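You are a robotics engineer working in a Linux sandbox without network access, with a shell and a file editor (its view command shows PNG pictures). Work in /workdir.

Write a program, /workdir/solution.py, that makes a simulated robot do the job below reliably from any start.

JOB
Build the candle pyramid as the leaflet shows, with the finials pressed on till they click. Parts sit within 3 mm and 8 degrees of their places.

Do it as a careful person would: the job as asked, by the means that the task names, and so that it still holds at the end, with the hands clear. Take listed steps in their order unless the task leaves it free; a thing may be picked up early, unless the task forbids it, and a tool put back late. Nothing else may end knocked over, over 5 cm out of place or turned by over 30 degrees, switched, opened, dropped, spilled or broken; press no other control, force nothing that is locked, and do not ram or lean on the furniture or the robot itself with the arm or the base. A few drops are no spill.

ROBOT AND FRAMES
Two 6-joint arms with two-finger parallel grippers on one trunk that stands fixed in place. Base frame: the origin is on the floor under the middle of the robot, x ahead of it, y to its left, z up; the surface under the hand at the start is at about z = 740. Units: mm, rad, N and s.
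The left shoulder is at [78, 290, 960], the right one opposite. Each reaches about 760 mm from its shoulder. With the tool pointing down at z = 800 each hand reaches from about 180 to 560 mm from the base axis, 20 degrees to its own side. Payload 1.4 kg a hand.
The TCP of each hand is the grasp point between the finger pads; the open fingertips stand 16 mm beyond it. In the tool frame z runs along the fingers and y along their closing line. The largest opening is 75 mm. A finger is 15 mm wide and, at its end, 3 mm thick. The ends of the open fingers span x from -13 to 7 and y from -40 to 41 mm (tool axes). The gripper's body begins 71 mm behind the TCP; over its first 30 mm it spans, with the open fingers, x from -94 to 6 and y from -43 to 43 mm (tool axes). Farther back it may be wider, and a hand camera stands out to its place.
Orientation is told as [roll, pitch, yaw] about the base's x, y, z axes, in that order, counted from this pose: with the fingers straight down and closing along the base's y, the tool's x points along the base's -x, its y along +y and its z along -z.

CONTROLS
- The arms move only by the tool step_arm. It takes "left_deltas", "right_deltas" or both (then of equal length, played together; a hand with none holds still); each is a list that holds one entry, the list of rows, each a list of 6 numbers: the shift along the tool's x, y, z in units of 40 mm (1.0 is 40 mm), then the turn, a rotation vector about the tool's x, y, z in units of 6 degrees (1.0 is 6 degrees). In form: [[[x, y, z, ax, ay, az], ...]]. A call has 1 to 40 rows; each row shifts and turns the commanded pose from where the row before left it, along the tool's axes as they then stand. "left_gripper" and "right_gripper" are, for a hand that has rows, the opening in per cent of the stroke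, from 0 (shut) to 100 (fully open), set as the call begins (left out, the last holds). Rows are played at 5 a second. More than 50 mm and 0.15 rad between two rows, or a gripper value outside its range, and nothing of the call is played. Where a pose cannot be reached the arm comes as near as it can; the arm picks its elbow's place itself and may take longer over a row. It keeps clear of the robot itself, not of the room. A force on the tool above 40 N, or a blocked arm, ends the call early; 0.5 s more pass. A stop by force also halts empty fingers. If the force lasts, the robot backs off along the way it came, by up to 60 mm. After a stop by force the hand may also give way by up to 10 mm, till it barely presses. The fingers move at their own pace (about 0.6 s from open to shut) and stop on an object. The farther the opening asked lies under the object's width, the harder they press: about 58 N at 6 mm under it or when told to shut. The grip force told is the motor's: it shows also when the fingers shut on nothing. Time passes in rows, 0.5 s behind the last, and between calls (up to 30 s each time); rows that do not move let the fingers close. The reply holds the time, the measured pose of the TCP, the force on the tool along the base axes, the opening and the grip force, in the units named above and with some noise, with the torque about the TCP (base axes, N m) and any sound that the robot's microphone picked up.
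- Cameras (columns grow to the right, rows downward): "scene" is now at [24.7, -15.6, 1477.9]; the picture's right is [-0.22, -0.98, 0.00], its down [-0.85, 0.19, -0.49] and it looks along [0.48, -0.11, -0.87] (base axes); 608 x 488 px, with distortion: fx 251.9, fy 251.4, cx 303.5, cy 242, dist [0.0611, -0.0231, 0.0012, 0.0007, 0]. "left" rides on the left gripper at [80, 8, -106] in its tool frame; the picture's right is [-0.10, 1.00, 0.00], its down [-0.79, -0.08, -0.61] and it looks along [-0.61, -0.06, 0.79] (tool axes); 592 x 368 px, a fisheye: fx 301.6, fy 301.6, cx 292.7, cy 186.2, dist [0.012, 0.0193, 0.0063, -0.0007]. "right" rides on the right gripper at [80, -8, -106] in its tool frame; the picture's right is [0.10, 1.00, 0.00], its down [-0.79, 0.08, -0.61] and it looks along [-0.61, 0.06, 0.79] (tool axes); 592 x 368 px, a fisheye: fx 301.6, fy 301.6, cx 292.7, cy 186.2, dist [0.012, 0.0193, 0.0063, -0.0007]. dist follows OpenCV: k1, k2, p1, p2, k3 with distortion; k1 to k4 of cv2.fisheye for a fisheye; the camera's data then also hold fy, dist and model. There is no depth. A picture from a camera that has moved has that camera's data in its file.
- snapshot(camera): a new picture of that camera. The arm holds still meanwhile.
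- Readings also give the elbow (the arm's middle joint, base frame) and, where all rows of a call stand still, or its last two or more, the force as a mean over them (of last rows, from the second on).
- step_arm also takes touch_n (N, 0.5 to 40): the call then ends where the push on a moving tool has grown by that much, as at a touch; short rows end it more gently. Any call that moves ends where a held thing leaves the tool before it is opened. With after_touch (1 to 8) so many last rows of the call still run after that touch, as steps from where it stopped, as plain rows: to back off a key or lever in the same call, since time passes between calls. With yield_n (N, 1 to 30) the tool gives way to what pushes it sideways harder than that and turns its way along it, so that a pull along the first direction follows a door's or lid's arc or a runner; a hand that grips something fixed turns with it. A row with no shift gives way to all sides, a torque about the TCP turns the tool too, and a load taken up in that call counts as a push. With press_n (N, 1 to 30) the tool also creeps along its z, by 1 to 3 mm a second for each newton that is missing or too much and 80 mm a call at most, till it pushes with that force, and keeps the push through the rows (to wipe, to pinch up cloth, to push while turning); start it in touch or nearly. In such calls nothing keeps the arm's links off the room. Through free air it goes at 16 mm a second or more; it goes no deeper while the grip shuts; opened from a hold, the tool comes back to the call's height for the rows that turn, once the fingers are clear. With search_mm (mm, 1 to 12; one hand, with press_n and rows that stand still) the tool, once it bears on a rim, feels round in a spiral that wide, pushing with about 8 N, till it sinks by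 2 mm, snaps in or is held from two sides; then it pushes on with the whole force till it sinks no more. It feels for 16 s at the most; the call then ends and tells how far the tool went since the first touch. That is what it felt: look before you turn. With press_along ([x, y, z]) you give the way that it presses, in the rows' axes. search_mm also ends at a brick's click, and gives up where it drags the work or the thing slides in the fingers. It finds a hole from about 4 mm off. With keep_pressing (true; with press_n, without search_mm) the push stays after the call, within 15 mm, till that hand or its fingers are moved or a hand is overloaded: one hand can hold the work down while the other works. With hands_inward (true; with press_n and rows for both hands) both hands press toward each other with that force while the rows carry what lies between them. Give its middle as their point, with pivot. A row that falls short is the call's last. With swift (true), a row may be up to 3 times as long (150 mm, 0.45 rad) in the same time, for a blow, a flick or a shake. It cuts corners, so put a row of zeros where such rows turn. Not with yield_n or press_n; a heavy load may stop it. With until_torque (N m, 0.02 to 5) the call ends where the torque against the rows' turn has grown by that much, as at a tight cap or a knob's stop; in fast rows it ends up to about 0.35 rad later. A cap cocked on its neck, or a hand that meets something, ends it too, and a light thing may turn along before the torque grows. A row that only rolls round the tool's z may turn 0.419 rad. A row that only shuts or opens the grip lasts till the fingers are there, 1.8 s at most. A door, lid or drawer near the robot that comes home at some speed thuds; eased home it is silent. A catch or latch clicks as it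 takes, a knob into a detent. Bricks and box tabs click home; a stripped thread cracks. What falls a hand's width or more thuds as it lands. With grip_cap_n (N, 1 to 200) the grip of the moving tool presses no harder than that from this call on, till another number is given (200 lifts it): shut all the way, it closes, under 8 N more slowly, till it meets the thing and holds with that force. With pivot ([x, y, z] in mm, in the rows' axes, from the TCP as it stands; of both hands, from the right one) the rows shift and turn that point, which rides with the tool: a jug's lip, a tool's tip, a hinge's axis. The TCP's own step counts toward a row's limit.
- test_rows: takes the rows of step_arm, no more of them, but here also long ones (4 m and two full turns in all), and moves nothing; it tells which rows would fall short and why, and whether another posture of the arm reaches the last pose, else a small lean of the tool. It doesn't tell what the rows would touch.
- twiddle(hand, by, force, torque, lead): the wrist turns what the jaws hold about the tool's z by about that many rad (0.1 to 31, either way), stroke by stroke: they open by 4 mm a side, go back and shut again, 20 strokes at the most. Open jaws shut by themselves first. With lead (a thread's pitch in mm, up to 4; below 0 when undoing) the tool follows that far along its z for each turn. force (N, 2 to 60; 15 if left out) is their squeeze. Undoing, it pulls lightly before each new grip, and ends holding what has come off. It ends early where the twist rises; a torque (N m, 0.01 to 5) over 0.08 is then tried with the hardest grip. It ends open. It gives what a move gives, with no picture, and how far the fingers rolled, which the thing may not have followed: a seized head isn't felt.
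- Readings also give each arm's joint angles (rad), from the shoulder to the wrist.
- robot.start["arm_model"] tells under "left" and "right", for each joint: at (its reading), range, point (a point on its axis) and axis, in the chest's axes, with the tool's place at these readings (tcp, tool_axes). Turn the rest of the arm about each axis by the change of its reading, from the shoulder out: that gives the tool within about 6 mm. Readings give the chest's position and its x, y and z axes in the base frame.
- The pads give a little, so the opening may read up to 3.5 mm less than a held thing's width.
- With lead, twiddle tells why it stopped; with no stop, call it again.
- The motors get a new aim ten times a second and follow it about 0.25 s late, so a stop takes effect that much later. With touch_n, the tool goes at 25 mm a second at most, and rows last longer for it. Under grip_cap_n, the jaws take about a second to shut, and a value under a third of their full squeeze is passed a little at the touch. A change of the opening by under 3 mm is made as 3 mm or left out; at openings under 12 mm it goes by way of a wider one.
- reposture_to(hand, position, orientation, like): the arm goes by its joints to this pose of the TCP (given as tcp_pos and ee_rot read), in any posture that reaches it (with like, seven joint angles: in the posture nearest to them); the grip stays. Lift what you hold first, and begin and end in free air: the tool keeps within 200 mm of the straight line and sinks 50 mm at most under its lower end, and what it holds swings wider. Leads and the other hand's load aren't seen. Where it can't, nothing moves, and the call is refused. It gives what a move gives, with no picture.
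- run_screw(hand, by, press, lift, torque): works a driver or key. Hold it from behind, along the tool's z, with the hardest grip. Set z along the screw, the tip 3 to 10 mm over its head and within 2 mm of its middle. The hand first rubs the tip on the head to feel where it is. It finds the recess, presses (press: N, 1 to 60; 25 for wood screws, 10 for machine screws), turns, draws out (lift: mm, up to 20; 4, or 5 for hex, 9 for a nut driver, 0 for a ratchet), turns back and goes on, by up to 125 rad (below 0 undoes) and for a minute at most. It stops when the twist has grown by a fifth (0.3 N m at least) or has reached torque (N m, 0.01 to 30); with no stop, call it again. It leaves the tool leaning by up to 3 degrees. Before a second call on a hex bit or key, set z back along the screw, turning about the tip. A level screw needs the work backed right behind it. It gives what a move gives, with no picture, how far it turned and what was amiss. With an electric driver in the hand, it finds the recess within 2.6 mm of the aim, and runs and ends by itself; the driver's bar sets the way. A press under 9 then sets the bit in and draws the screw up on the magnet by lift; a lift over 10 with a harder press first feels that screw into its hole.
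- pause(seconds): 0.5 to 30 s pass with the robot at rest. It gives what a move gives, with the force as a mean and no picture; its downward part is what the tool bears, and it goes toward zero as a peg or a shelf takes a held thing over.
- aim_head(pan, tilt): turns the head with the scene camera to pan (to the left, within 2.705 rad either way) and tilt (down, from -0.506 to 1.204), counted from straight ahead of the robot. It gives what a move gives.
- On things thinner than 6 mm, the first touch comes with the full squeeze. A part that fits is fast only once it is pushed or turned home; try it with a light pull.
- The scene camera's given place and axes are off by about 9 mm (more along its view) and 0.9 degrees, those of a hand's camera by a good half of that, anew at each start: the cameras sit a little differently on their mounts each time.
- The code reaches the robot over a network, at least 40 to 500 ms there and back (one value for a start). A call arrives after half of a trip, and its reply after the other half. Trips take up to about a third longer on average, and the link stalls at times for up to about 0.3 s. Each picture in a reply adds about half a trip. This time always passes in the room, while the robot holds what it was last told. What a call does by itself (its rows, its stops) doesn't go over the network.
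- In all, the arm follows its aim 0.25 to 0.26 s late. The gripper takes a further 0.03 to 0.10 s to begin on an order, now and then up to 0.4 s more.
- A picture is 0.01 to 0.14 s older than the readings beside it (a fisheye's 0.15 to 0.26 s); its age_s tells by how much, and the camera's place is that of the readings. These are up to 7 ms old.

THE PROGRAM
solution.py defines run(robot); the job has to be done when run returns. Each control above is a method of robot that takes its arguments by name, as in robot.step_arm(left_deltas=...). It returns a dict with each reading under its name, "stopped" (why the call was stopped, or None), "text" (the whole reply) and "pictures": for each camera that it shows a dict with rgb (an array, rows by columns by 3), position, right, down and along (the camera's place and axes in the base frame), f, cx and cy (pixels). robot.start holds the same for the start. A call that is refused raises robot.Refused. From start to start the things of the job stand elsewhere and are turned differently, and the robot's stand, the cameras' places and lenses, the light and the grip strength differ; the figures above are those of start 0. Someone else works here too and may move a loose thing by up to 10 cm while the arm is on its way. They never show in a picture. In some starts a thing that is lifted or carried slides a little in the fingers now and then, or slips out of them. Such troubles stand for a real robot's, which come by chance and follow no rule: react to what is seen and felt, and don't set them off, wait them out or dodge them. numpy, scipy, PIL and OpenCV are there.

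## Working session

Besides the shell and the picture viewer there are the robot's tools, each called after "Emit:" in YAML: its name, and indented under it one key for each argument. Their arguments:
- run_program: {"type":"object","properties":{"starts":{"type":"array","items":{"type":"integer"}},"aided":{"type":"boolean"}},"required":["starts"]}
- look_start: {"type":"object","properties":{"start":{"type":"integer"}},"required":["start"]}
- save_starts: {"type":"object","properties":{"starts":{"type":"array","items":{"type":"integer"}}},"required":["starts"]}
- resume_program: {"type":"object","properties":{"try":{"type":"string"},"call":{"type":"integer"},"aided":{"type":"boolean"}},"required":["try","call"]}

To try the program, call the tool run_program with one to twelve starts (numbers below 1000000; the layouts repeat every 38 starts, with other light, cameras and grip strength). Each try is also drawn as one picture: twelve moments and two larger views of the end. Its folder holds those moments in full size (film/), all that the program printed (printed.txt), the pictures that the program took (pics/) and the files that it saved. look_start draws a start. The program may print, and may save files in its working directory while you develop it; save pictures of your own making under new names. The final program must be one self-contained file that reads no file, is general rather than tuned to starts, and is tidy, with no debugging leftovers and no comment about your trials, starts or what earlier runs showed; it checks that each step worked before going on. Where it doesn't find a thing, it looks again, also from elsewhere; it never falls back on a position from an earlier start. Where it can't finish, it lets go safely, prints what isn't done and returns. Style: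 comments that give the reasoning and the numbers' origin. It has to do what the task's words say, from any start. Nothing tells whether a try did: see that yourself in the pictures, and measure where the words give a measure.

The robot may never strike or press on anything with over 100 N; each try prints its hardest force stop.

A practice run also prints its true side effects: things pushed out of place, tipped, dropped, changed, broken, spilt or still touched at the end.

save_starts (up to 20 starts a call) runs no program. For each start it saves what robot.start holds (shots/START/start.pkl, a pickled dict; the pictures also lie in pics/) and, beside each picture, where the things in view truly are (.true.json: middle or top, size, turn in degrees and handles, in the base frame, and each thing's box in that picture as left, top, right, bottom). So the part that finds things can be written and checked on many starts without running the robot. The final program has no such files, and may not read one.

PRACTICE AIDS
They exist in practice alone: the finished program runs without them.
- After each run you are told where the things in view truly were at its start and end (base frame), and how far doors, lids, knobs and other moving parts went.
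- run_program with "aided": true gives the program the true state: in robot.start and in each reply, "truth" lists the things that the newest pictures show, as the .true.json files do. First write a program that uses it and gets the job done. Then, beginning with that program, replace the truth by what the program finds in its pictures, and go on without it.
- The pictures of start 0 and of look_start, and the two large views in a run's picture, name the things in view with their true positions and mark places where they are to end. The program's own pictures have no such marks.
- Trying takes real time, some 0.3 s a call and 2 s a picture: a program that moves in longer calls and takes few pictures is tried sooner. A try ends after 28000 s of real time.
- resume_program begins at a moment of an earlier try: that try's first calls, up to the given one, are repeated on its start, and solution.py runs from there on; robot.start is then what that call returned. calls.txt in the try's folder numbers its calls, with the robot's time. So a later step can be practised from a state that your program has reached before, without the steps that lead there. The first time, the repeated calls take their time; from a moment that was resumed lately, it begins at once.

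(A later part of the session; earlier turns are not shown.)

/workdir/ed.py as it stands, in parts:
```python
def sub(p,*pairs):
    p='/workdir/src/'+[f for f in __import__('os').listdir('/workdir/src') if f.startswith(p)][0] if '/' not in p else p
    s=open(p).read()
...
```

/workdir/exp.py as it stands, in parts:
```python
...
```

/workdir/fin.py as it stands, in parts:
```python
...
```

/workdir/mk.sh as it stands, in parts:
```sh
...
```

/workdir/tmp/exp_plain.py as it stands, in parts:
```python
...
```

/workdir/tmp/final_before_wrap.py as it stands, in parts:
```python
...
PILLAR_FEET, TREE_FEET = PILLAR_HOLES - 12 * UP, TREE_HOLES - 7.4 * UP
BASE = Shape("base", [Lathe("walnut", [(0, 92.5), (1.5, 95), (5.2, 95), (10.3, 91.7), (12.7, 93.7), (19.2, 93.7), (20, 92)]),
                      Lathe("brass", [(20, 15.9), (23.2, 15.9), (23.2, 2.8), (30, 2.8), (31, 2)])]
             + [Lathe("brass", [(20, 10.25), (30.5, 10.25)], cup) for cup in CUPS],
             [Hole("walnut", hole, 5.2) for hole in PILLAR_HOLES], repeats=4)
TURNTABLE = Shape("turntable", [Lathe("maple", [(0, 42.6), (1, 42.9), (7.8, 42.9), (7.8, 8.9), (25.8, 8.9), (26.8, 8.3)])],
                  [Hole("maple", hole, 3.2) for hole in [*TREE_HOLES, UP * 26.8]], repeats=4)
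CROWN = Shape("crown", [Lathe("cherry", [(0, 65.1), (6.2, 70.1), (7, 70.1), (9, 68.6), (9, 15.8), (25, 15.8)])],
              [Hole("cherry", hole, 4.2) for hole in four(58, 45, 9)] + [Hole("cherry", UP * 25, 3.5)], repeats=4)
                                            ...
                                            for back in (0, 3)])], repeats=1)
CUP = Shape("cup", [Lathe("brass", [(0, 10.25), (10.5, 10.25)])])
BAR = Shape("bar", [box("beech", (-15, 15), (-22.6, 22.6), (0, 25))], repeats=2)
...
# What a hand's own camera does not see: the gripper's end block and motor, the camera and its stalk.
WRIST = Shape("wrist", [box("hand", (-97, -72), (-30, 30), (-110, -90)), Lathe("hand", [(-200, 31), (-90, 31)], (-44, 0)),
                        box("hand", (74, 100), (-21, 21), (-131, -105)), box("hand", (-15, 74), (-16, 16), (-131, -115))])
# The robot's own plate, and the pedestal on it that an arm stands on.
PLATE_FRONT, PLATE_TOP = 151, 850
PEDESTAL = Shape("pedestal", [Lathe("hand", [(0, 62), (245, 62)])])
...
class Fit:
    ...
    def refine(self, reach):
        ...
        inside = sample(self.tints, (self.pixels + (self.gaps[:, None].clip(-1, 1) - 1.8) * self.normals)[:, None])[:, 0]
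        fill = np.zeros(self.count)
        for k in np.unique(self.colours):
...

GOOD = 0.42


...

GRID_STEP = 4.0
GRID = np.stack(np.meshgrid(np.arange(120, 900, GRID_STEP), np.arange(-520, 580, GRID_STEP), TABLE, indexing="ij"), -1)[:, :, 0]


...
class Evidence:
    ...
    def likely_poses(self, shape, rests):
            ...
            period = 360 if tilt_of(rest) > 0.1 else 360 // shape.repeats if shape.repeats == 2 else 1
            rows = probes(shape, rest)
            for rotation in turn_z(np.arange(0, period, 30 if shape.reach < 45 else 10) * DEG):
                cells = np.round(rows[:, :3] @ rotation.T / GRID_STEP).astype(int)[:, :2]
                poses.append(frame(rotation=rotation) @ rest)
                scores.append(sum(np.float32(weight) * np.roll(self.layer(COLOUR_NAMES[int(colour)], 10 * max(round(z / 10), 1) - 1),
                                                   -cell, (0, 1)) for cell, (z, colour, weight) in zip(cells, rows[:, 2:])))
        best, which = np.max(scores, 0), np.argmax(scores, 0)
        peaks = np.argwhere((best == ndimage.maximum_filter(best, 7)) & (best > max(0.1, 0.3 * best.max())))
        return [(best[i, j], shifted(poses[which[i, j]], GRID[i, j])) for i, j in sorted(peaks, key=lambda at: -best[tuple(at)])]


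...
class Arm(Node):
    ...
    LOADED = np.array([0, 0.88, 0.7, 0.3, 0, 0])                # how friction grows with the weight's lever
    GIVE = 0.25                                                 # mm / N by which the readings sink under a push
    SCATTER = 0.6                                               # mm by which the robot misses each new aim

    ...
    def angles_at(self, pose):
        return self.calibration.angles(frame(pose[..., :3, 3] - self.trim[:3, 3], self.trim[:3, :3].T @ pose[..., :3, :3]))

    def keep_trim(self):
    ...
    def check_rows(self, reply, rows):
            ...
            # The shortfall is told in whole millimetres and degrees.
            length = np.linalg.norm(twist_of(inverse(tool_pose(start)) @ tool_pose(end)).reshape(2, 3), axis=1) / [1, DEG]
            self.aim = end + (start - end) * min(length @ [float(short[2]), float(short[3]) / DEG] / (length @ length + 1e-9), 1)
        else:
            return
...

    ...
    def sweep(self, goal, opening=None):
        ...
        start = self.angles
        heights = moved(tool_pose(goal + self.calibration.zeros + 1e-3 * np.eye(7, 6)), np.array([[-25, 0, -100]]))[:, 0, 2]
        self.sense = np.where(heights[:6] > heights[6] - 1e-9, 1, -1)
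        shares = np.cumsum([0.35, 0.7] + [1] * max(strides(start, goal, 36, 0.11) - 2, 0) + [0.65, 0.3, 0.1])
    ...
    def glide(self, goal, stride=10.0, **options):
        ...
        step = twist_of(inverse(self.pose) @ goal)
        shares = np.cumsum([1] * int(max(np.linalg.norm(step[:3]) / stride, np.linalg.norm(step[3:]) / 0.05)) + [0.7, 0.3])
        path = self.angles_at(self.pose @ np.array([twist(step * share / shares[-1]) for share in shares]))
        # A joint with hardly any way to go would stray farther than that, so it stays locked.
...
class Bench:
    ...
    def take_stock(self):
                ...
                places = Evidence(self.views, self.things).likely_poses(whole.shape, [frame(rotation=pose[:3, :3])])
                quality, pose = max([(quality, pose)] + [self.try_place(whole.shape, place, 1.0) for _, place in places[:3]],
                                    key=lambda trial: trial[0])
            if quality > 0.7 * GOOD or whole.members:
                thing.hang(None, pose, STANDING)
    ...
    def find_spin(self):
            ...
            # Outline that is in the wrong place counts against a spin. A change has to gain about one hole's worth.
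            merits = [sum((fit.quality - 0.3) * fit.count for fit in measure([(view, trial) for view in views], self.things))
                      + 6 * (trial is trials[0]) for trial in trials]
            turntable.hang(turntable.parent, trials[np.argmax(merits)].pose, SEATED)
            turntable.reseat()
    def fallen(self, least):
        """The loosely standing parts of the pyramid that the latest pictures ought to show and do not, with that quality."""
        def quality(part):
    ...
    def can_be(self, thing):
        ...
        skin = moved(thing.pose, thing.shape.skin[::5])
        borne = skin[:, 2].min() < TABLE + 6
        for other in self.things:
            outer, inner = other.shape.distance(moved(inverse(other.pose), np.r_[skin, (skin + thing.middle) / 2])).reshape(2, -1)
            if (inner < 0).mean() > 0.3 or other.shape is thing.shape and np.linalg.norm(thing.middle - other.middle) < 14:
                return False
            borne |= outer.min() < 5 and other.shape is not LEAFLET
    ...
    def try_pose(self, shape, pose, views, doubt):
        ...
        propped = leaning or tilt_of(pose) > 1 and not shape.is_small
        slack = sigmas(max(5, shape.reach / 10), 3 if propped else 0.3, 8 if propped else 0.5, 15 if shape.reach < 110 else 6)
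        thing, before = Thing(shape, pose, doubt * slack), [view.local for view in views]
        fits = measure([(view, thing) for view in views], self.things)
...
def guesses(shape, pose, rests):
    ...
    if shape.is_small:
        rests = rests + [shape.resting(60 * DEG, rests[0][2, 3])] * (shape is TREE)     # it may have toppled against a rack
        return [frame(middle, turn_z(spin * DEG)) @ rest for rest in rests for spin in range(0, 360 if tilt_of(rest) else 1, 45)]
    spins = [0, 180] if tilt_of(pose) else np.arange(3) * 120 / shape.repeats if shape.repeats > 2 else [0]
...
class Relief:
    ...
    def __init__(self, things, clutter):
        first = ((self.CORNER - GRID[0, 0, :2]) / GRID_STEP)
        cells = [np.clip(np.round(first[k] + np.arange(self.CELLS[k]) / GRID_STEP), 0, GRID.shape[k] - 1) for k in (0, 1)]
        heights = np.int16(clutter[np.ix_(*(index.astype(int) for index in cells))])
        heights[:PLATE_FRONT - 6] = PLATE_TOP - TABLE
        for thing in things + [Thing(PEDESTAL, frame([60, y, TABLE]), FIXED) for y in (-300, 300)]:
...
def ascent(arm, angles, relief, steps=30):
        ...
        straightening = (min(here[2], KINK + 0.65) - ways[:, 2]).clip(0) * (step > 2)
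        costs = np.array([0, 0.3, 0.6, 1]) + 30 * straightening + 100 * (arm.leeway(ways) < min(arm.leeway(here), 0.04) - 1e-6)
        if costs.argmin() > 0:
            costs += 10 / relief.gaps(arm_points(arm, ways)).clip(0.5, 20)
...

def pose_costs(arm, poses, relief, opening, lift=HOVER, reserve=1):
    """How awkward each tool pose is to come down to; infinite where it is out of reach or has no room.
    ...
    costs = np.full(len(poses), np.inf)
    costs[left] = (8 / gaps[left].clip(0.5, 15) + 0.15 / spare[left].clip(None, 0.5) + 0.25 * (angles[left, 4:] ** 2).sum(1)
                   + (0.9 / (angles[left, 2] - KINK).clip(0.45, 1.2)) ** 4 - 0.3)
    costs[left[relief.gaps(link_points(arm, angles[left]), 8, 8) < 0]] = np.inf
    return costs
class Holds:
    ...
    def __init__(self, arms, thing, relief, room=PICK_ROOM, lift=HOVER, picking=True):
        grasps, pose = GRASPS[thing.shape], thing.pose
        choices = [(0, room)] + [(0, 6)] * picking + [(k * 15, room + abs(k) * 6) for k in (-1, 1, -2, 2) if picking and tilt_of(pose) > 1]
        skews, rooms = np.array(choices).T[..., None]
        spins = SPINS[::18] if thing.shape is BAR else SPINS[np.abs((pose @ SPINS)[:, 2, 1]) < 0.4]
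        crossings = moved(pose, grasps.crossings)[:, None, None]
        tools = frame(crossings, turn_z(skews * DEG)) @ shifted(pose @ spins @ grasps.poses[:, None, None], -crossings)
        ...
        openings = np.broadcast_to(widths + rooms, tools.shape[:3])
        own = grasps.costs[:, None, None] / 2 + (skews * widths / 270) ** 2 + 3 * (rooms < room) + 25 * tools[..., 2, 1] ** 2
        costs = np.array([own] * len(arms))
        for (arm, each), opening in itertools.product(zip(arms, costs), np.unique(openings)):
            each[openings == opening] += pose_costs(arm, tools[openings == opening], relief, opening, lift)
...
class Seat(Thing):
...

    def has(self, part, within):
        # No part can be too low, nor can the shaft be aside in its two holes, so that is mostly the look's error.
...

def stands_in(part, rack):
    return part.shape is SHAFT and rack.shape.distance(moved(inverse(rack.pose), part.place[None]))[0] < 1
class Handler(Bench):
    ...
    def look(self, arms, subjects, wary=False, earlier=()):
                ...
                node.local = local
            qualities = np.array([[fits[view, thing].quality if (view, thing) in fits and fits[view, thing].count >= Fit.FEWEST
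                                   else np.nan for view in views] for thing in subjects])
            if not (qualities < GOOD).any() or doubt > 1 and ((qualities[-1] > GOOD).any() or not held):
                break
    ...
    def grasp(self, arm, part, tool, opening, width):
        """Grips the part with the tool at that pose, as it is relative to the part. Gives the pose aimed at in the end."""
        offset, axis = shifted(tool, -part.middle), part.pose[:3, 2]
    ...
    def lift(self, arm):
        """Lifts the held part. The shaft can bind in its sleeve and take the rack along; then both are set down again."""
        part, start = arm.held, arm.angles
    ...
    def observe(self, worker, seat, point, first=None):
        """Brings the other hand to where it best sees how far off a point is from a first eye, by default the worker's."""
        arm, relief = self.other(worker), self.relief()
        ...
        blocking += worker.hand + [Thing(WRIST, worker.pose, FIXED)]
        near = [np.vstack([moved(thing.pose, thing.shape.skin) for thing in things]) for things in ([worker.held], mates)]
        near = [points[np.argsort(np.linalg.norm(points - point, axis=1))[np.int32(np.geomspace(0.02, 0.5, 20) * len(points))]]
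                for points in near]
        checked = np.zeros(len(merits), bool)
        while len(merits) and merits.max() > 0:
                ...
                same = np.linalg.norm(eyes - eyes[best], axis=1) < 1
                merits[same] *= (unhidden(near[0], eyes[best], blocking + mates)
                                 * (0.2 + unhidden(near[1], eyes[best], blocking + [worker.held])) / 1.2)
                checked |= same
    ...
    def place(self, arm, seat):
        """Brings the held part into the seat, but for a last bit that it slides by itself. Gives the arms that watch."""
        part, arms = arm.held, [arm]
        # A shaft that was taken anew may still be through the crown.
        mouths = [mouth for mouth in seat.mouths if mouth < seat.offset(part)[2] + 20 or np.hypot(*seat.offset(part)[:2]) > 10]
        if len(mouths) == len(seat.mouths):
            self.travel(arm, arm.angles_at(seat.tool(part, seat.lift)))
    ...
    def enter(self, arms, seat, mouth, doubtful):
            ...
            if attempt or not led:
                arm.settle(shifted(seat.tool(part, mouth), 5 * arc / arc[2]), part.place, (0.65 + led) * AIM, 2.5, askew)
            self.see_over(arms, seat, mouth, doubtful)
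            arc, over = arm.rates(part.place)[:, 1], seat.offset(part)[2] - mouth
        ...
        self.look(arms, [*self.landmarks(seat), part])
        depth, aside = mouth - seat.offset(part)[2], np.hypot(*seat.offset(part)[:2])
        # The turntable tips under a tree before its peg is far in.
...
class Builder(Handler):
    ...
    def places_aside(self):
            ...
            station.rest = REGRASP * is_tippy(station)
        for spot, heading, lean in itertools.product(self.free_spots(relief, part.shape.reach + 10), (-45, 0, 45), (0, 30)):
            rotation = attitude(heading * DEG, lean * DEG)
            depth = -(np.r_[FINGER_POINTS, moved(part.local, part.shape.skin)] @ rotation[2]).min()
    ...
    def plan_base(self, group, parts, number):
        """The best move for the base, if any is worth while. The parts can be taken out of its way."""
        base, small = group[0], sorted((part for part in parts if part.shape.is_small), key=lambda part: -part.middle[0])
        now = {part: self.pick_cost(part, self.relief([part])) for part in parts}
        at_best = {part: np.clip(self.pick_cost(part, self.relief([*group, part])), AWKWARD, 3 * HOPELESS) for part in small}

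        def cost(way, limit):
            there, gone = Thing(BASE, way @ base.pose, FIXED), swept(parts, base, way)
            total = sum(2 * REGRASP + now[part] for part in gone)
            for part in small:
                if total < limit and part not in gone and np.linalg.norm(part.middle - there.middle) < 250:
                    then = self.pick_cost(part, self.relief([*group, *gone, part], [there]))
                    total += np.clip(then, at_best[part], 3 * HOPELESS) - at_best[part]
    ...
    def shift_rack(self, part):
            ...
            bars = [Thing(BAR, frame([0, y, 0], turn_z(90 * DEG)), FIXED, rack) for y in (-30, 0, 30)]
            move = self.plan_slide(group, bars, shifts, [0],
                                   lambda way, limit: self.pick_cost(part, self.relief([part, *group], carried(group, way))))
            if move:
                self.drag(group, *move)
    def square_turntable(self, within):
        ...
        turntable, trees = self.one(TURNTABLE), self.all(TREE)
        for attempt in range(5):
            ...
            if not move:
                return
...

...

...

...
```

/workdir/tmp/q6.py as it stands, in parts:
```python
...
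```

```bash
cd /workdir && cat > tmp/e64.py <<'EOF'
import sys; sys.path.insert(0,'/workdir')
from ed import *
sub('p2',('''BASE = Shape("base", [Lathe("walnut", [(0, 92.5), (1.5, 95), (5.2, 95), (10.3, 91.7), (12.7, 93.7), (19.2, 93.7), (20, 92)]),
''','''BASE = Shape("base", [Lathe("walnut", [(0, 92.5), (1.5, 95), (5.2, 95), (10.3, 91.7), (12.7, 93.7), (19.2, 93.7),
                                       (20, 92)]),
'''),
('''[Lathe("maple", [(0, 42.6), (1, 42.9), (7.8, 42.9), (7.8, 8.9), (25.8, 8.9), (26.8, 8.3)])],
''','''[Lathe("maple", [(0, 42.6), (1, 42.9), (7.8, 42.9), (7.8, 8.9), (25.8, 8.9),
                                                (26.8, 8.3)])],
'''),
('''(-110, -90)), Lathe("hand", [(-200, 31), (-90, 31)], (-44, 0)),
                        box("hand", (74, 100), (-21, 21), (-131, -105)), box(''','''(-110, -90)),
                        Lathe("hand", [(-200, 31), (-90, 31)], (-44, 0)),
                        box("hand", (74, 100), (-21, 21), (-131, -105)),
                        box('''),
('''CUP = Shape("cup"''','''# Pieces of larger things: base and long rack are slid by the first two, and the shaft stands in the third.
CUP = Shape("cup"'''))
sub('p3',('''GOOD = 0.42
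''','''GOOD = 0.42     # a right fit mostly has a quality of 0.6 to 0.9, a chance one under 0.4
'''),
('''GRID_STEP = 4.0
GRID = np.stack(np.meshgrid(np.arange(120, 900, GRID_STEP), np.arange(-520, 580, GRID_STEP), TABLE, indexing="ij"), -1)[:, :, 0]
''','''# Points all over the bench, four to the width of the smallest part.
GRID_STEP = 4.0
GRID = np.moveaxis(np.mgrid[120:900:GRID_STEP, -520:580:GRID_STEP, TABLE:TABLE + 1], 0, -1)[:, :, 0]
'''),
('''            rows = probes(shape, rest)
''','''            rows = probes(shape, rest)
            layers = [np.float32(weight) * self.layer(COLOUR_NAMES[int(colour)], 10 * max(round(z / 10), 1) - 1)
                      for z, colour, weight in rows[:, 2:]]
'''),
('''                scores.append(sum(np.float32(weight) * np.roll(self.layer(COLOUR_NAMES[int(colour)], 10 * max(round(z / 10), 1) - 1),
                                                   -cell, (0, 1)) for cell, (z, colour, weight) in zip(cells, rows[:, 2:])))
''','''                scores.append(sum(np.roll(layer, -cell, (0, 1)) for layer, cell in zip(layers, cells)))
'''),
('''        return [(best[i, j], shifted(poses[which[i, j]], GRID[i, j])) for i, j in sorted(peaks, key=lambda at: -best[tuple(at)])]
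''','''        peaks = sorted(map(tuple, peaks), key=lambda peak: -best[peak])
        return [(best[peak], shifted(poses[which[peak]], GRID[peak])) for peak in peaks]
'''))
sub('p4',('''        return self.calibration.angles(frame(pose[..., :3, 3] - self.trim[:3, 3], self.trim[:3, :3].T @ pose[..., :3, :3]))
''','''        plain = frame(pose[..., :3, 3] - self.trim[:3, 3], self.trim[:3, :3].T @ pose[..., :3, :3])
        return self.calibration.angles(plain)
'''),
('''            length = np.linalg.norm(twist_of(inverse(tool_pose(start)) @ tool_pose(end)).reshape(2, 3), axis=1) / [1, DEG]
            self.aim = end + (start - end) * min(length @ [float(short[2]), float(short[3]) / DEG] / (length @ length + 1e-9), 1)
''','''            row = twist_of(inverse(tool_pose(start)) @ tool_pose(end)).reshape(2, 3)
            length, shortfall = np.linalg.norm(row, axis=1) / [1, DEG], [float(short[2]), float(short[3]) / DEG]
            self.aim = end + (start - end) * min(length @ shortfall / (length @ length + 1e-9), 1)
'''),
('''        heights = moved(tool_pose(goal + self.calibration.zeros + 1e-3 * np.eye(7, 6)), np.array([[-25, 0, -100]]))[:, 0, 2]
''','''        heights = moved(tool_pose(goal + self.calibration.zeros + 1e-3 * np.eye(7, 6)), self.WEIGHT_AT[None])[:, 0, 2]
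'''),
('''    GIVE = 0.25  ''','''    WEIGHT_AT = np.array([-25, 0, -100])                        # about the middle of the hand, in the tool's frame
    GIVE = 0.25  '''),
('''        shares = np.cumsum([1] * int(max(np.linalg.norm(step[:3]) / stride, np.linalg.norm(step[3:]) / 0.05)) + [0.7, 0.3])
''','''        count = int(max(np.linalg.norm(step[:3]) / stride, np.linalg.norm(step[3:]) / 0.05))
        shares = np.cumsum([1] * count + [0.7, 0.3])
'''))
sub('p5',('''                quality, pose = max([(quality, pose)] + [self.try_place(whole.shape, place, 1.0) for _, place in places[:3]],
                                    key=lambda trial: trial[0])
''','''                trials = [self.try_place(whole.shape, place, 1.0) for _, place in places[:3]]
                quality, pose = max([(quality, pose)] + trials, key=lambda trial: trial[0])
'''),
('''            merits = [sum((fit.quality - 0.3) * fit.count for fit in measure([(view, trial) for view in views], self.things))
                      + 6 * (trial is trials[0]) for trial in trials]
''','''            fits = [measure([(view, trial) for view in views], self.things) for trial in trials]
            merits = [sum((fit.quality - 0.3) * fit.count for fit in each) + 6 * (each is fits[0]) for each in fits]
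'''),
('''"""The loosely standing parts of the pyramid that the latest pictures ought to show and do not, with that quality."""''',
 '''"""The loosely standing parts of the pyramid that the latest pictures show with less than that quality."""'''),
('''            outer, inner = other.shape.distance(moved(inverse(other.pose), np.r_[skin, (skin + thing.middle) / 2])).reshape(2, -1)
            if (inner < 0).mean() > 0.3 or other.shape is thing.shape and np.linalg.norm(thing.middle - other.middle) < 14:
''','''            outer, inner = (other.shape.distance(moved(inverse(other.pose), points)) for points in (skin, core))
            same = other.shape is thing.shape and np.linalg.norm(thing.middle - other.middle) < 14
            if same or (inner < 0).mean() > 0.3:
'''),
('''        borne = skin[:, 2].min() < TABLE + 6
''','''        core, borne = (skin + thing.middle) / 2, skin[:, 2].min() < TABLE + 6
'''),
('''        slack = sigmas(max(5, shape.reach / 10), 3 if propped else 0.3, 8 if propped else 0.5, 15 if shape.reach < 110 else 6)
''','''        up, tilt = (3, 8) if propped else (0.3, 0.5)
        slack = sigmas(max(5, shape.reach / 10), up, tilt, 15 if shape.reach < 110 else 6)
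'''),
('''        rests = rests + [shape.resting(60 * DEG, rests[0][2, 3])] * (shape is TREE)     # it may have toppled against a rack
''','''        # A tree may have toppled against a rack.
        rests = rests + [shape.resting(60 * DEG, rests[0][2, 3])] * (shape is TREE)
'''))
sub('p6',('''        first = ((self.CORNER - GRID[0, 0, :2]) / GRID_STEP)
        cells = [np.clip(np.round(first[k] + np.arange(self.CELLS[k]) / GRID_STEP), 0, GRID.shape[k] - 1) for k in (0, 1)]
        heights = np.int16(clutter[np.ix_(*(index.astype(int) for index in cells))])
''','''        first = (self.CORNER - GRID[0, 0, :2]) / GRID_STEP
        cells = [np.round(first[k] + np.arange(self.CELLS[k]) / GRID_STEP).astype(int) for k in (0, 1)]
        heights = np.int16(clutter.take(cells[0], 0, mode="clip").take(cells[1], 1, mode="clip"))
'''),
('''        costs = np.array([0, 0.3, 0.6, 1]) + 30 * straightening + 100 * (arm.leeway(ways) < min(arm.leeway(here), 0.04) - 1e-6)
''','''        cramped = arm.leeway(ways) < min(arm.leeway(here), 0.04) - 1e-6
        costs = np.array([0, 0.3, 0.6, 1]) + 30 * straightening + 100 * cramped
'''),
('''        choices = [(0, room)] + [(0, 6)] * picking + [(k * 15, room + abs(k) * 6) for k in (-1, 1, -2, 2) if picking and tilt_of(pose) > 1]
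''','''        choices = [(0, room)] + [(0, 6)] * picking
        if picking and tilt_of(pose) > 1:
            choices += [(k * 15, room + abs(k) * 6) for k in (-1, 1, -2, 2)]
'''),
('''        own = grasps.costs[:, None, None] / 2 + (skews * widths / 270) ** 2 + 3 * (rooms < room) + 25 * tools[..., 2, 1] ** 2
        costs = np.array([own] * len(arms))
''','''        own = grasps.costs[:, None, None] / 2 + (skews * widths / 270) ** 2 + 3 * (rooms < room) + slant_costs(tools)
        costs = np.array([own] * len(arms))
'''),
('''def pose_costs(''','''def slant_costs(poses):
    """A closing line that is not level would tip the part as the fingers shut or open."""
    return 25 * poses[..., 2, 1] ** 2


def pose_costs('''),
('''    costs[left] = (8 / gaps[left].clip(0.5, 15) + 0.15 / spare[left].clip(None, 0.5) + 0.25 * (angles[left, 4:] ** 2).sum(1)
                   + (0.9 / (angles[left, 2] - KINK).clip(0.45, 1.2)) ** 4 - 0.3)
''','''    # The weights make a roomy pose with a well-bent elbow and a straight wrist cost about 1.
    posture = 0.25 * (angles[left, 4:] ** 2).sum(1) + (0.9 / (angles[left, 2] - KINK).clip(0.45, 1.2)) ** 4 - 0.3
    costs[left] = 8 / gaps[left].clip(0.5, 15) + 0.15 / spare[left].clip(None, 0.5) + posture
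'''))
sub('p7',('''            qualities = np.array([[fits[view, thing].quality if (view, thing) in fits and fits[view, thing].count >= Fit.FEWEST
                                   else np.nan for view in views] for thing in subjects])
''','''            telling = {pair: fit.quality for pair, fit in fits.items() if fit.count >= Fit.FEWEST}
            qualities = np.array([[telling.get((view, thing), np.nan) for view in views] for thing in subjects])
'''),
('''Grips the part with the tool at that pose, as it is relative to the part. Gives the pose aimed at in the end.''',
 '''Grips the part with the tool at that pose, as it is relative to the part. Gives the pose last aimed at.'''),
('''Lifts the held part. The shaft can bind in its sleeve and take the rack along; then both are set down again.''',
 '''Lifts the held part. The shaft can bind in its sleeve and take the rack along; then both are set down.'''),
('''Brings the other hand to where it best sees how far off a point is from a first eye, by default the worker's.''',
 '''Brings the other hand to where it best sees how far a point is from a first eye, or else the worker's.'''),
('''        near = [np.vstack([moved(thing.pose, thing.shape.skin) for thing in things]) for things in ([worker.held], mates)]
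        near = [points[np.argsort(np.linalg.norm(points - point, axis=1))[np.int32(np.geomspace(0.02, 0.5, 20) * len(points))]]
                for points in near]
''','''        on_part, on_mates = points_near([worker.held], point), points_near(mates, point)
'''),('near[0], eyes','on_part, eyes'),('near[1], eyes','on_mates, eyes'),
('''def stands_in(''','''def points_near(things, point):
    """Twenty points on the things, the more of them the nearer to that point."""
    points = np.vstack([moved(thing.pose, thing.shape.skin) for thing in things])
    points = points[np.argsort(np.linalg.norm(points - point, axis=1))]
    return points[np.int32(np.geomspace(0.02, 0.5, 20) * len(points))]


def stands_in('''),
('''Brings the held part into the seat, but for a last bit that it slides by itself. Gives the arms that watch.''',
 '''Brings the held part into the seat, but for a last bit that it slides by itself. Gives the watching arms.'''),
('''        mouths = [mouth for mouth in seat.mouths if mouth < seat.offset(part)[2] + 20 or np.hypot(*seat.offset(part)[:2]) > 10]
''','''        mouths = [mouth for mouth in seat.mouths if mouth < seat.offset(part)[2] + 20 or seat.aside(part) > 10]
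'''),
('''    def has(self, part, within):''','''    def aside(self, part):
        return np.hypot(*self.offset(part)[:2])

    def has(self, part, within):'''),
('''mouth - seat.offset(part)[2], np.hypot(*seat.offset(part)[:2])''','''mouth - seat.offset(part)[2], seat.aside(part)'''),
('''                arm.settle(shifted(seat.tool(part, mouth), 5 * arc / arc[2]), part.place, (0.65 + led) * AIM, 2.5, askew)
''','''                goal = shifted(seat.tool(part, mouth), 5 * arc / arc[2])
                arm.settle(goal, part.place, (0.65 + led) * AIM, 2.5, askew)
'''))
sub('p8',('''        for spot, heading, lean in itertools.product(self.free_spots(relief, part.shape.reach + 10), (-45, 0, 45), (0, 30)):
''','''        spots = self.free_spots(relief, part.shape.reach + 10)
        for spot, heading, lean in itertools.product(spots, (-45, 0, 45), (0, 30)):
'''),
('''        base, small = group[0], sorted((part for part in parts if part.shape.is_small), key=lambda part: -part.middle[0])
''','''        base = group[0]
        small = sorted((part for part in parts if part.shape.is_small), key=lambda part: -part.middle[0])
'''),
('''            move = self.plan_slide(group, bars, shifts, [0],
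                                   lambda way, limit: self.pick_cost(part, self.relief([part, *group], carried(group, way))))
''','''
            def cost(way, limit):
                return self.pick_cost(part, self.relief([part, *group], carried(group, way)))

            move = self.plan_slide(group, bars, shifts, [0], cost)
'''),
('''        for attempt in range(5):
            spin = -wrapped''','''
        def cost(way, limit):
            return HOPELESS * np.allclose(way, np.eye(4))

        for attempt in range(5):
            spin = -wrapped'''),
('''            move = abs(spin) > within + attempt / 2 and self.plan_slide(
                [turntable, *trees], trees, [np.zeros(3)], [spin], lambda way, limit: HOPELESS * np.allclose(way, np.eye(4)))
''','''            askew = abs(spin) > within + attempt / 2
            move = askew and self.plan_slide([turntable, *trees], trees, [np.zeros(3)], [spin], cost)
'''),
('''        tools, openings = np.reshape([each.tools for each in holds], (-1, 4, 4)), np.ravel([each.openings for each in holds])
''','''        tools = np.reshape([each.tools for each in holds], (-1, 4, 4))
        openings = np.ravel([each.openings for each in holds])
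'''),
('''        return self.relief([*without, *(thing for thing in self.things if thing.shape in used or thing.foot is not None)],
                           [*besides, *pyramid_on(base, STEPS[:number])])
''','''        gone = [thing for thing in self.things if thing.shape in used or thing.foot is not None]
        return self.relief([*without, *gone], [*besides, *pyramid_on(base, STEPS[:number])])
'''),
('''Brings parts of later steps out from where the growing pyramid would shut them in; tells whether there were any.''',
 '''Brings parts of later steps out from where the growing pyramid would shut them in; tells whether it has.'''),
('''            costs = np.max([pose_costs(arm, shifted(tools, share * way), relief, arm.opening, start.lift) for share in (0, 0.5, 1)], 0)
''','''            costs = np.max([pose_costs(arm, shifted(tools, share * way), relief, arm.opening, start.lift)
                            for share in (0, 0.5, 1)], 0)
'''),
('''np.hypot(*seat.offset(stuck[0])[:2]) < 4''','''seat.aside(stuck[0]) < 4'''),
('''        return [Seat(shape, None, frame(spot, spin) @ rest) for rest in shape.rests()
                for spot in self.free_spots(relief, min(shape.reach, np.inf if tilt_of(rest) else shape.radius + 20) + 10)
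                for spin in EIGHTHS[:8 if tilt_of(rest) else 1 + GRASPS[shape].keyed]]
''','''        stations = []
        for rest in shape.rests():
            radius = shape.reach if tilt_of(rest) else min(shape.reach, shape.radius + 20)
            spins = EIGHTHS if tilt_of(rest) else EIGHTHS[:1 + GRASPS[shape].keyed]
            for spot in self.free_spots(relief, radius + 10):
                stations += [Seat(shape, None, frame(spot, spin) @ rest) for spin in spins]
        return stations
'''),
('''        inside, room, headroom = (GRID_STEP * ndimage.distance_transform_edt(free) for free in (bench, heights == 0, heights < 60))
''','''        inside, room, headroom = (GRID_STEP * ndimage.distance_transform_edt(free)
                                  for free in (bench, heights == 0, heights < 60))
'''),
('''        stretch = [(np.abs(np.linalg.norm((GRID - arm.calibration.root)[..., :2], axis=2) - 390) - 40).clip(0) for arm in self.arms]
        merits, spots = np.where(room > radius, room.clip(None, radius + 35) + 0.3 * headroom.clip(None, 160), -np.inf), []
''','''        merits = np.where(room > radius, room.clip(None, radius + 35) + 0.3 * headroom.clip(None, 160), -np.inf)
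        reaches = np.linalg.norm([(GRID - arm.calibration.root)[..., :2] for arm in self.arms], axis=-1)
        stretch, spots = np.abs(reaches - reaches.clip(350, 430)), []   # in that ring a hand can lean most freely
'''),
('''        part.hang(None, seat.pose, sigmas(1, 2.5, 1.5, 1) if seat.mouths else sigmas(2.5, 2, 10, 1) if seat.parent else STANDING)
''','''        slack = sigmas(1, 2.5, 1.5, 1) if seat.mouths else sigmas(2.5, 2, 10, 1) if seat.parent else STANDING
        part.hang(None, seat.pose, slack)
'''),
('''self.unease(tools) + 25 * tools[:, 2, 1] ** 2''','''self.unease(tools) + slant_costs(tools)'''))
swap('p8','''        spot, strokes = np.r_[finial.middle''','''    def fill(self''','''        spot, strokes = np.r_[finial.middle[:2], TABLE], []

        def cost_at(goal):
            # It turns as it is pushed, so a goal is the better the more of its turns can be picked up there.
            turns = [Thing(FINIAL, frame(goal, spin) @ FINIAL.rests()[1], FIXED) for spin in EIGHTHS[:4]]
            return np.mean([min(self.pick_cost(turned, later), HOPELESS) for turned in turns])

        for direction in level(np.arange(100, 261, 20) * DEG):
            lengths = [far for far in (45, 90, 135) if now.gaps(spot + np.outer(range(20, far, 5), direction)) >= 15]
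            cost = min([HOPELESS] + [length / 25 + cost_at(spot + length * direction) for length in lengths])
            behind = spot - (FINIAL.reach + 11) * direction + 8 * UP
            for arm, slant in itertools.product(self.arms, (5, 20, 35)) if cost < HOPELESS else ():
                pose = frame(behind, turn_z(bearing(spot - arm.calibration.root)) @ turn_y(-slant * DEG))
                if now.gaps(moved(shifted(pose, np.outer(range(0, 61, 10), direction)), PILLAR.skin)).min() >= 6:
                    strokes.append((Seat(PILLAR, finial, inverse(finial.pose) @ pose), 60 * direction))
                    strokes[-1][0].rest = cost + slant / 15
        return strokes

''')
EOF
python tmp/e64.py && cat > tmp/wrap.py <<'EOF'
import glob,re,ast
for f in sorted(glob.glob('/workdir/src/p*.py')):
    src=open(f).read(); out=[]
    for l in src.split('\n'):
        if len(l)>120 and not l.endswith('#DEV'):
            stack=[]; c=[]
            for i,ch in enumerate(l):
                if ch in '([{': stack.append(i+1)
                elif ch in ')]}' and stack: stack.pop()
                elif ch==' ' and stack and i<=120 and stack[-1]+len(l)-i-1<=120:
                    if l[i:i+5]==' for ': c.append((len(stack),0,i,stack[-1]))
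                    elif l[i-1]==',' : c.append((len(stack),1,-i,stack[-1]))
            if c:
                _,_,i,ind=min(c); i=abs(i); l=l[:i]+'\n'+' '*ind+l[i+1:]
            print(l)
        out.append(l)
    new='\n'.join(out); assert ast.dump(ast.parse(new))==ast.dump(ast.parse(src)); open(f,'w').write(new)
EOF
python tmp/wrap.py; python fin.py
```

```text
        inside = sample(self.tints, (self.pixels + (self.gaps[:, None].clip(-1, 1) - 1.8) * self.normals)[:, None])[:,
                                                                                                                    0]
        behind = [(0, frame(base.place + [x, y, 0]))
                  for base in self.all(BASE) for x in (160, 210) for y in range(-120, 121, 60)]
            trials = [double(whole, SEATED, whole.pose @ frame(rotation=turn_z(spin * DEG)))
                      for spin in range(0, 360, 12)]
        qualities = {part: quality(part)
                     for shape in (TREE, PILLAR, CANDLE) for part in self.all(shape) if part.foot is not None}
        return [frame(middle, turn_z(spin * DEG)) @ rest
                for rest in rests for spin in range(0, 360 if tilt_of(rest) else 1, 45)]
    TREE: Grasps(TREE, [(15, 21), (24, 18), (35, 13)], [6, 10, 12],
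                 [*range(-150, -20, 15), *STEEP, *range(70, 151, 10)]),
            trials = [self.try_pose(part.shape, guess, self.views, 1.0)
                      for guess in guesses(part.shape, pose, part.shape.rests())]
        sleeves = [Seat(SHAFT, rack, inverse(rack.pose) @ part.pose)
                   for rack in self.all(LONG_RACK) if stands_in(part, rack)]
        angles = np.vstack([some[relief.gaps(arm_points(arm, some), below=22.0) >= 20]
                            for some in np.array_split(angles, 8)])
            parts = [part for shape in (FINIAL, TREE, TURNTABLE, CROWN, WHEEL)
                     for part in self.loose(shape) if part not in staying]
        at_best = {part: np.clip(self.pick_cost(part, self.relief([*group, part])), AWKWARD, 3 * HOPELESS)
                   for part in small}
        shifts = [np.zeros(3)] + [length * level(way * DEG)
                                  for length in (20, 40, 60, 85, 115) for way in range(90, 271, 30)]
        moves = [(1 + np.linalg.norm(shift) / 70 + (spin / 35) ** 2, shift, spin * DEG)
                 for shift in shifts for spin in spins]
2705 lines; longest 120
```

```bash
cd /workdir && python - <<'EOF'
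import sys; sys.path.insert(0,'/workdir')
from ed import *
swap('p3','        inside = sample(self.tints','        fill = np.zeros','''        within = self.pixels + (self.gaps[:, None].clip(-1, 1) - 1.8) * self.normals
        inside = sample(self.tints, within[:, None])[:, 0]
''')
EOF
python fin.py; cp solution.py tmp/final_new.py; grep -hE "^[A-Za-z.<_>]*(Error|Refused|Trouble|Changed)" runs/03[0-9]*/log.txt runs/04*/log.txt | cut -c1-100 | sort | uniq -c; bash mk.sh; cat mall.sh; bash mall.sh 3 31 2>&1 | tail; python - <<'EOF'
import numpy as np
A={};B={}
exec(open('/workdir/tmp/final_before_wrap.py').read(),A); exec(open('/workdir/tmp/final_new.py').read(),B)
print(np.array_equal(A['GRID'],B['GRID']),B['GRID'].dtype)
c=np.random.default_rng(0).integers(0,100,A['GRID'].shape[:2])
print(np.array_equal(A['Relief']([],c).layers,B['Relief']([],c).layers))
EOF
```

```text
2705 lines; longest 120
      1 <run_path>.Changed: the finial is not where it was seen
      4 <run_path>.Trouble: an arm cannot get clear
     10 <run_path>.Trouble: no part for this step can be got at
      1 <run_path>.Trouble: the fan shaft does not go in
      1 <run_path>.Trouble: the finial is not between the fingers
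      2 <run_path>.Trouble: the finial is not where it was expected
      1 <run_path>.Trouble: the finial lies otherwise than it seemed
      1 <run_path>.Trouble: the pillar is not where it was expected
      1 <run_path>.Trouble: the turntable is not where it was expected
      1 <run_path>.Trouble: the vane wheel does not come to sit
      1 <run_path>.Trouble: there is no place for the part as it is held
      3 <run_path>.Trouble: too many tries have failed
     20 RuntimeError: stop
      3 RuntimeError: stop at
# mall.sh N...
cd /workdir; printf '%s\n' "$@" | xargs -P2 -I{} sh -c 'python mock2.py {} >/dev/null 2>&1'
for n in "$@"; do echo -n "== $n: "; grep "base move" tmp/m$n/log.txt | tail -1 | awk '{$1="";print}' | tr -d '\n'; grep -E "^ *[0-9]+ .*(FETCH|TROUBLE|DONE|CLEAR|station)|^[A-Za-z]*Error" tmp/m$n/log.txt | sed -E 's/^ *[0-9]+ +//; s/FETCH (..)[a-z ]*for \[[^]]*\] cost ([0-9inf]*).*/\1\2/; s/deliver station.*/S/; s/ +/ /g' | tr '\n' ' '; grep CHECKP tmp/m$n/log.txt | tail -1 | grep -o "cpu=.*"; done
== 3:  base move long rack [25. 0. 0.] 0.00 9.94 4.42tu1 tr1 tr2 tr2 tr20 pi1 pi1 pi1 pi1 ca3 ca2 ca2 ca2 cr1 fi8 fi20 S fi4 fi21 S fi5 TypeError: 'NoneType' object is not subscriptable cpu=112 mem=317
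== 31:  base move base [0. 0. 0.] -42.00 3.98 4.42TypeError: 'NoneType' object is not subscriptable cpu=3 mem=113
True float64
True
```

```bash
cd /workdir && grep -n "def grasp" -A8 mock*.py | cut -c1-200; tail -8 tmp/m3/log.txt | cut -c1-150
```

```text
    ~~~~~~~~~~~~~~~^^^^^^^^^^
  File "/workdir/solution.py", line 2426, in shift_rack
    self.drag(group, *move)
    ~~~~~~~~~^^^^^^^^^^^^^^
  File "/workdir/solution.py", line 2474, in drag
    goal = way @ arm.pose @ frame(moved(inverse(arm.pose), aim[:3, 3]) * [0, 1, 0])
                                                           ~~~^^^^^^^
TypeError: 'NoneType' object is not subscriptable
```

```bash
cd /workdir && grep -n "grasp" mock*.py | cut -c1-260
```

```text
mock2.py:34:Bench.survey=survey; Handler.look=lambda s,arms,sub,*a,**k:np.full((len(sub),len(arms)),.8); M=Mock(); _pick=Handler.grasp; Handler.identify=lambda *a:None; Handler.see_over=lambda *a:None; Handler.has_risen=lambda *a:False
mock2.py:36:Handler.grasp=pick; checkpoint=lambda b,l='':note('CHECKPOINT',l,'t=%.0f cpu=%.0f mem=%d'%(M.t,time.process_time(),__import__('resource').getrusage(0).ru_maxrss/1024)); _place=Handler.place; _rel=Handler.release; LAST=[None]
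```

```bash
cd /workdir && sed -n 35p mock2.py && sed -i '35s/; _pick(/; return _pick(/' mock2.py && sed -i '34s/$/; Bench.find_spin=lambda s:None/' mock2.py && sed -n 35p mock2.py && bash mall.sh 3 31 2>&1 | tail
```

```text
def pick(s,arm,part,tool,opening,width): M.w=width; _pick(s,arm,part,tool,opening,width)
def pick(s,arm,part,tool,opening,width): M.w=width; return _pick(s,arm,part,tool,opening,width)
== 3:  base move long rack [25. 0. 0.] 0.00 9.94 4.42tu1 tr1 tr2 tr2 tr20 pi1 pi1 pi1 pi1 ca3 ca2 ca2 ca2 cr1 fi8 fi20 S fi4 fi21 S fi5 fi22 S fi4 fa1 va1 DONE cpu=115 mem=325
== 31:  base move base [0. 0. 0.] -42.00 3.98 4.42tu2 tr3 tr2 tr2 tr2 pi2 pi1 pi2 pi2 ca11 ca5 ca2 ca2 cr2 fi4 fi5 fi7 fi12 fa2 va5 DONE cpu=143 mem=327
```

```bash
cd /workdir && python tmp/q6.py | cut -c1-100 | paste - - | column -t -s $'\t'; ls tmp/stop* 2>/dev/null; diff exp.py tmp/exp_plain.py && bash mk.sh && tail -4 solution.py
```

```text
def run(robot):
    b=begin(robot,Builder)
    try: b.build(); note('DONE')
    except Exception: traceback.print_exc(file=LOG,chain=False); LOG.flush()bash: column: command not found
```

```bash
cd /workdir && python tmp/q6.py | cut -c1-100
```

```text
0: 44+2; 1: 35+0 41+1; 2: 36+1; 3: 35-8 44+0; 4: 36+2; 5: 35+3; 6: 36-8 41+6; 7: 35+5 44+2; 8: 36-8 
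```

```bash
cd /workdir && python tmp/q6.py; cat tmp/q6.py
```

```text
0: 44+2; 1: 35+0 41+1; 2: 36+1; 3: 35-8 44+0; 4: 36+2; 5: 35+3; 6: 36-8 41+6; 7: 35+5 44+2; 8: 36-8 41-8 44+4 45-0; 9: 36-8 37+0; 10: 36-8 41-8 43-13 44-9; 11: 41+1; 12: 36+4; 13: 35+1; 14: 36+5 44+0; 15: 36+2; 16: 35+2; 17: 36-8 41+0; 18: 35+4; 19: 36-8 41+4; 20: 36+4; 21: 38+1; 22: 44+2; 23: 38+0; 24: 38-8 39-0 41-8 42+1 44+0; 25: 35-8 41+1; 26: 38+2; 27: 38+1 40+0; 28: 35-4 44+1; 29: 38+0; 30: 38-8 41+0; 31: 35-8 44+0; 32: 38+0; 33: 38-8 41+2; 34: 38+7 44+1; 35: 38+0; 36: 38+1; 37: 41-8 44+4
import re,glob,collections
R=collections.defaultdict(list)
for f in sorted(glob.glob('/workdir/runs/03[5-9]_*/log.txt')+glob.glob('/workdir/runs/0[4-9]?_*/log.txt')):
    t=open(f).read(); m=re.search(r'(\d+)_start(\d+)',f)
    R[int(m[2])%38].append('%s%s%d'%(m[1][1:],'+' if ' DONE' in t else '-',t.count('TROUBLE ')))
print('; '.join('%d: %s'%(k,' '.join(R[k])) for k in range(38)))
```

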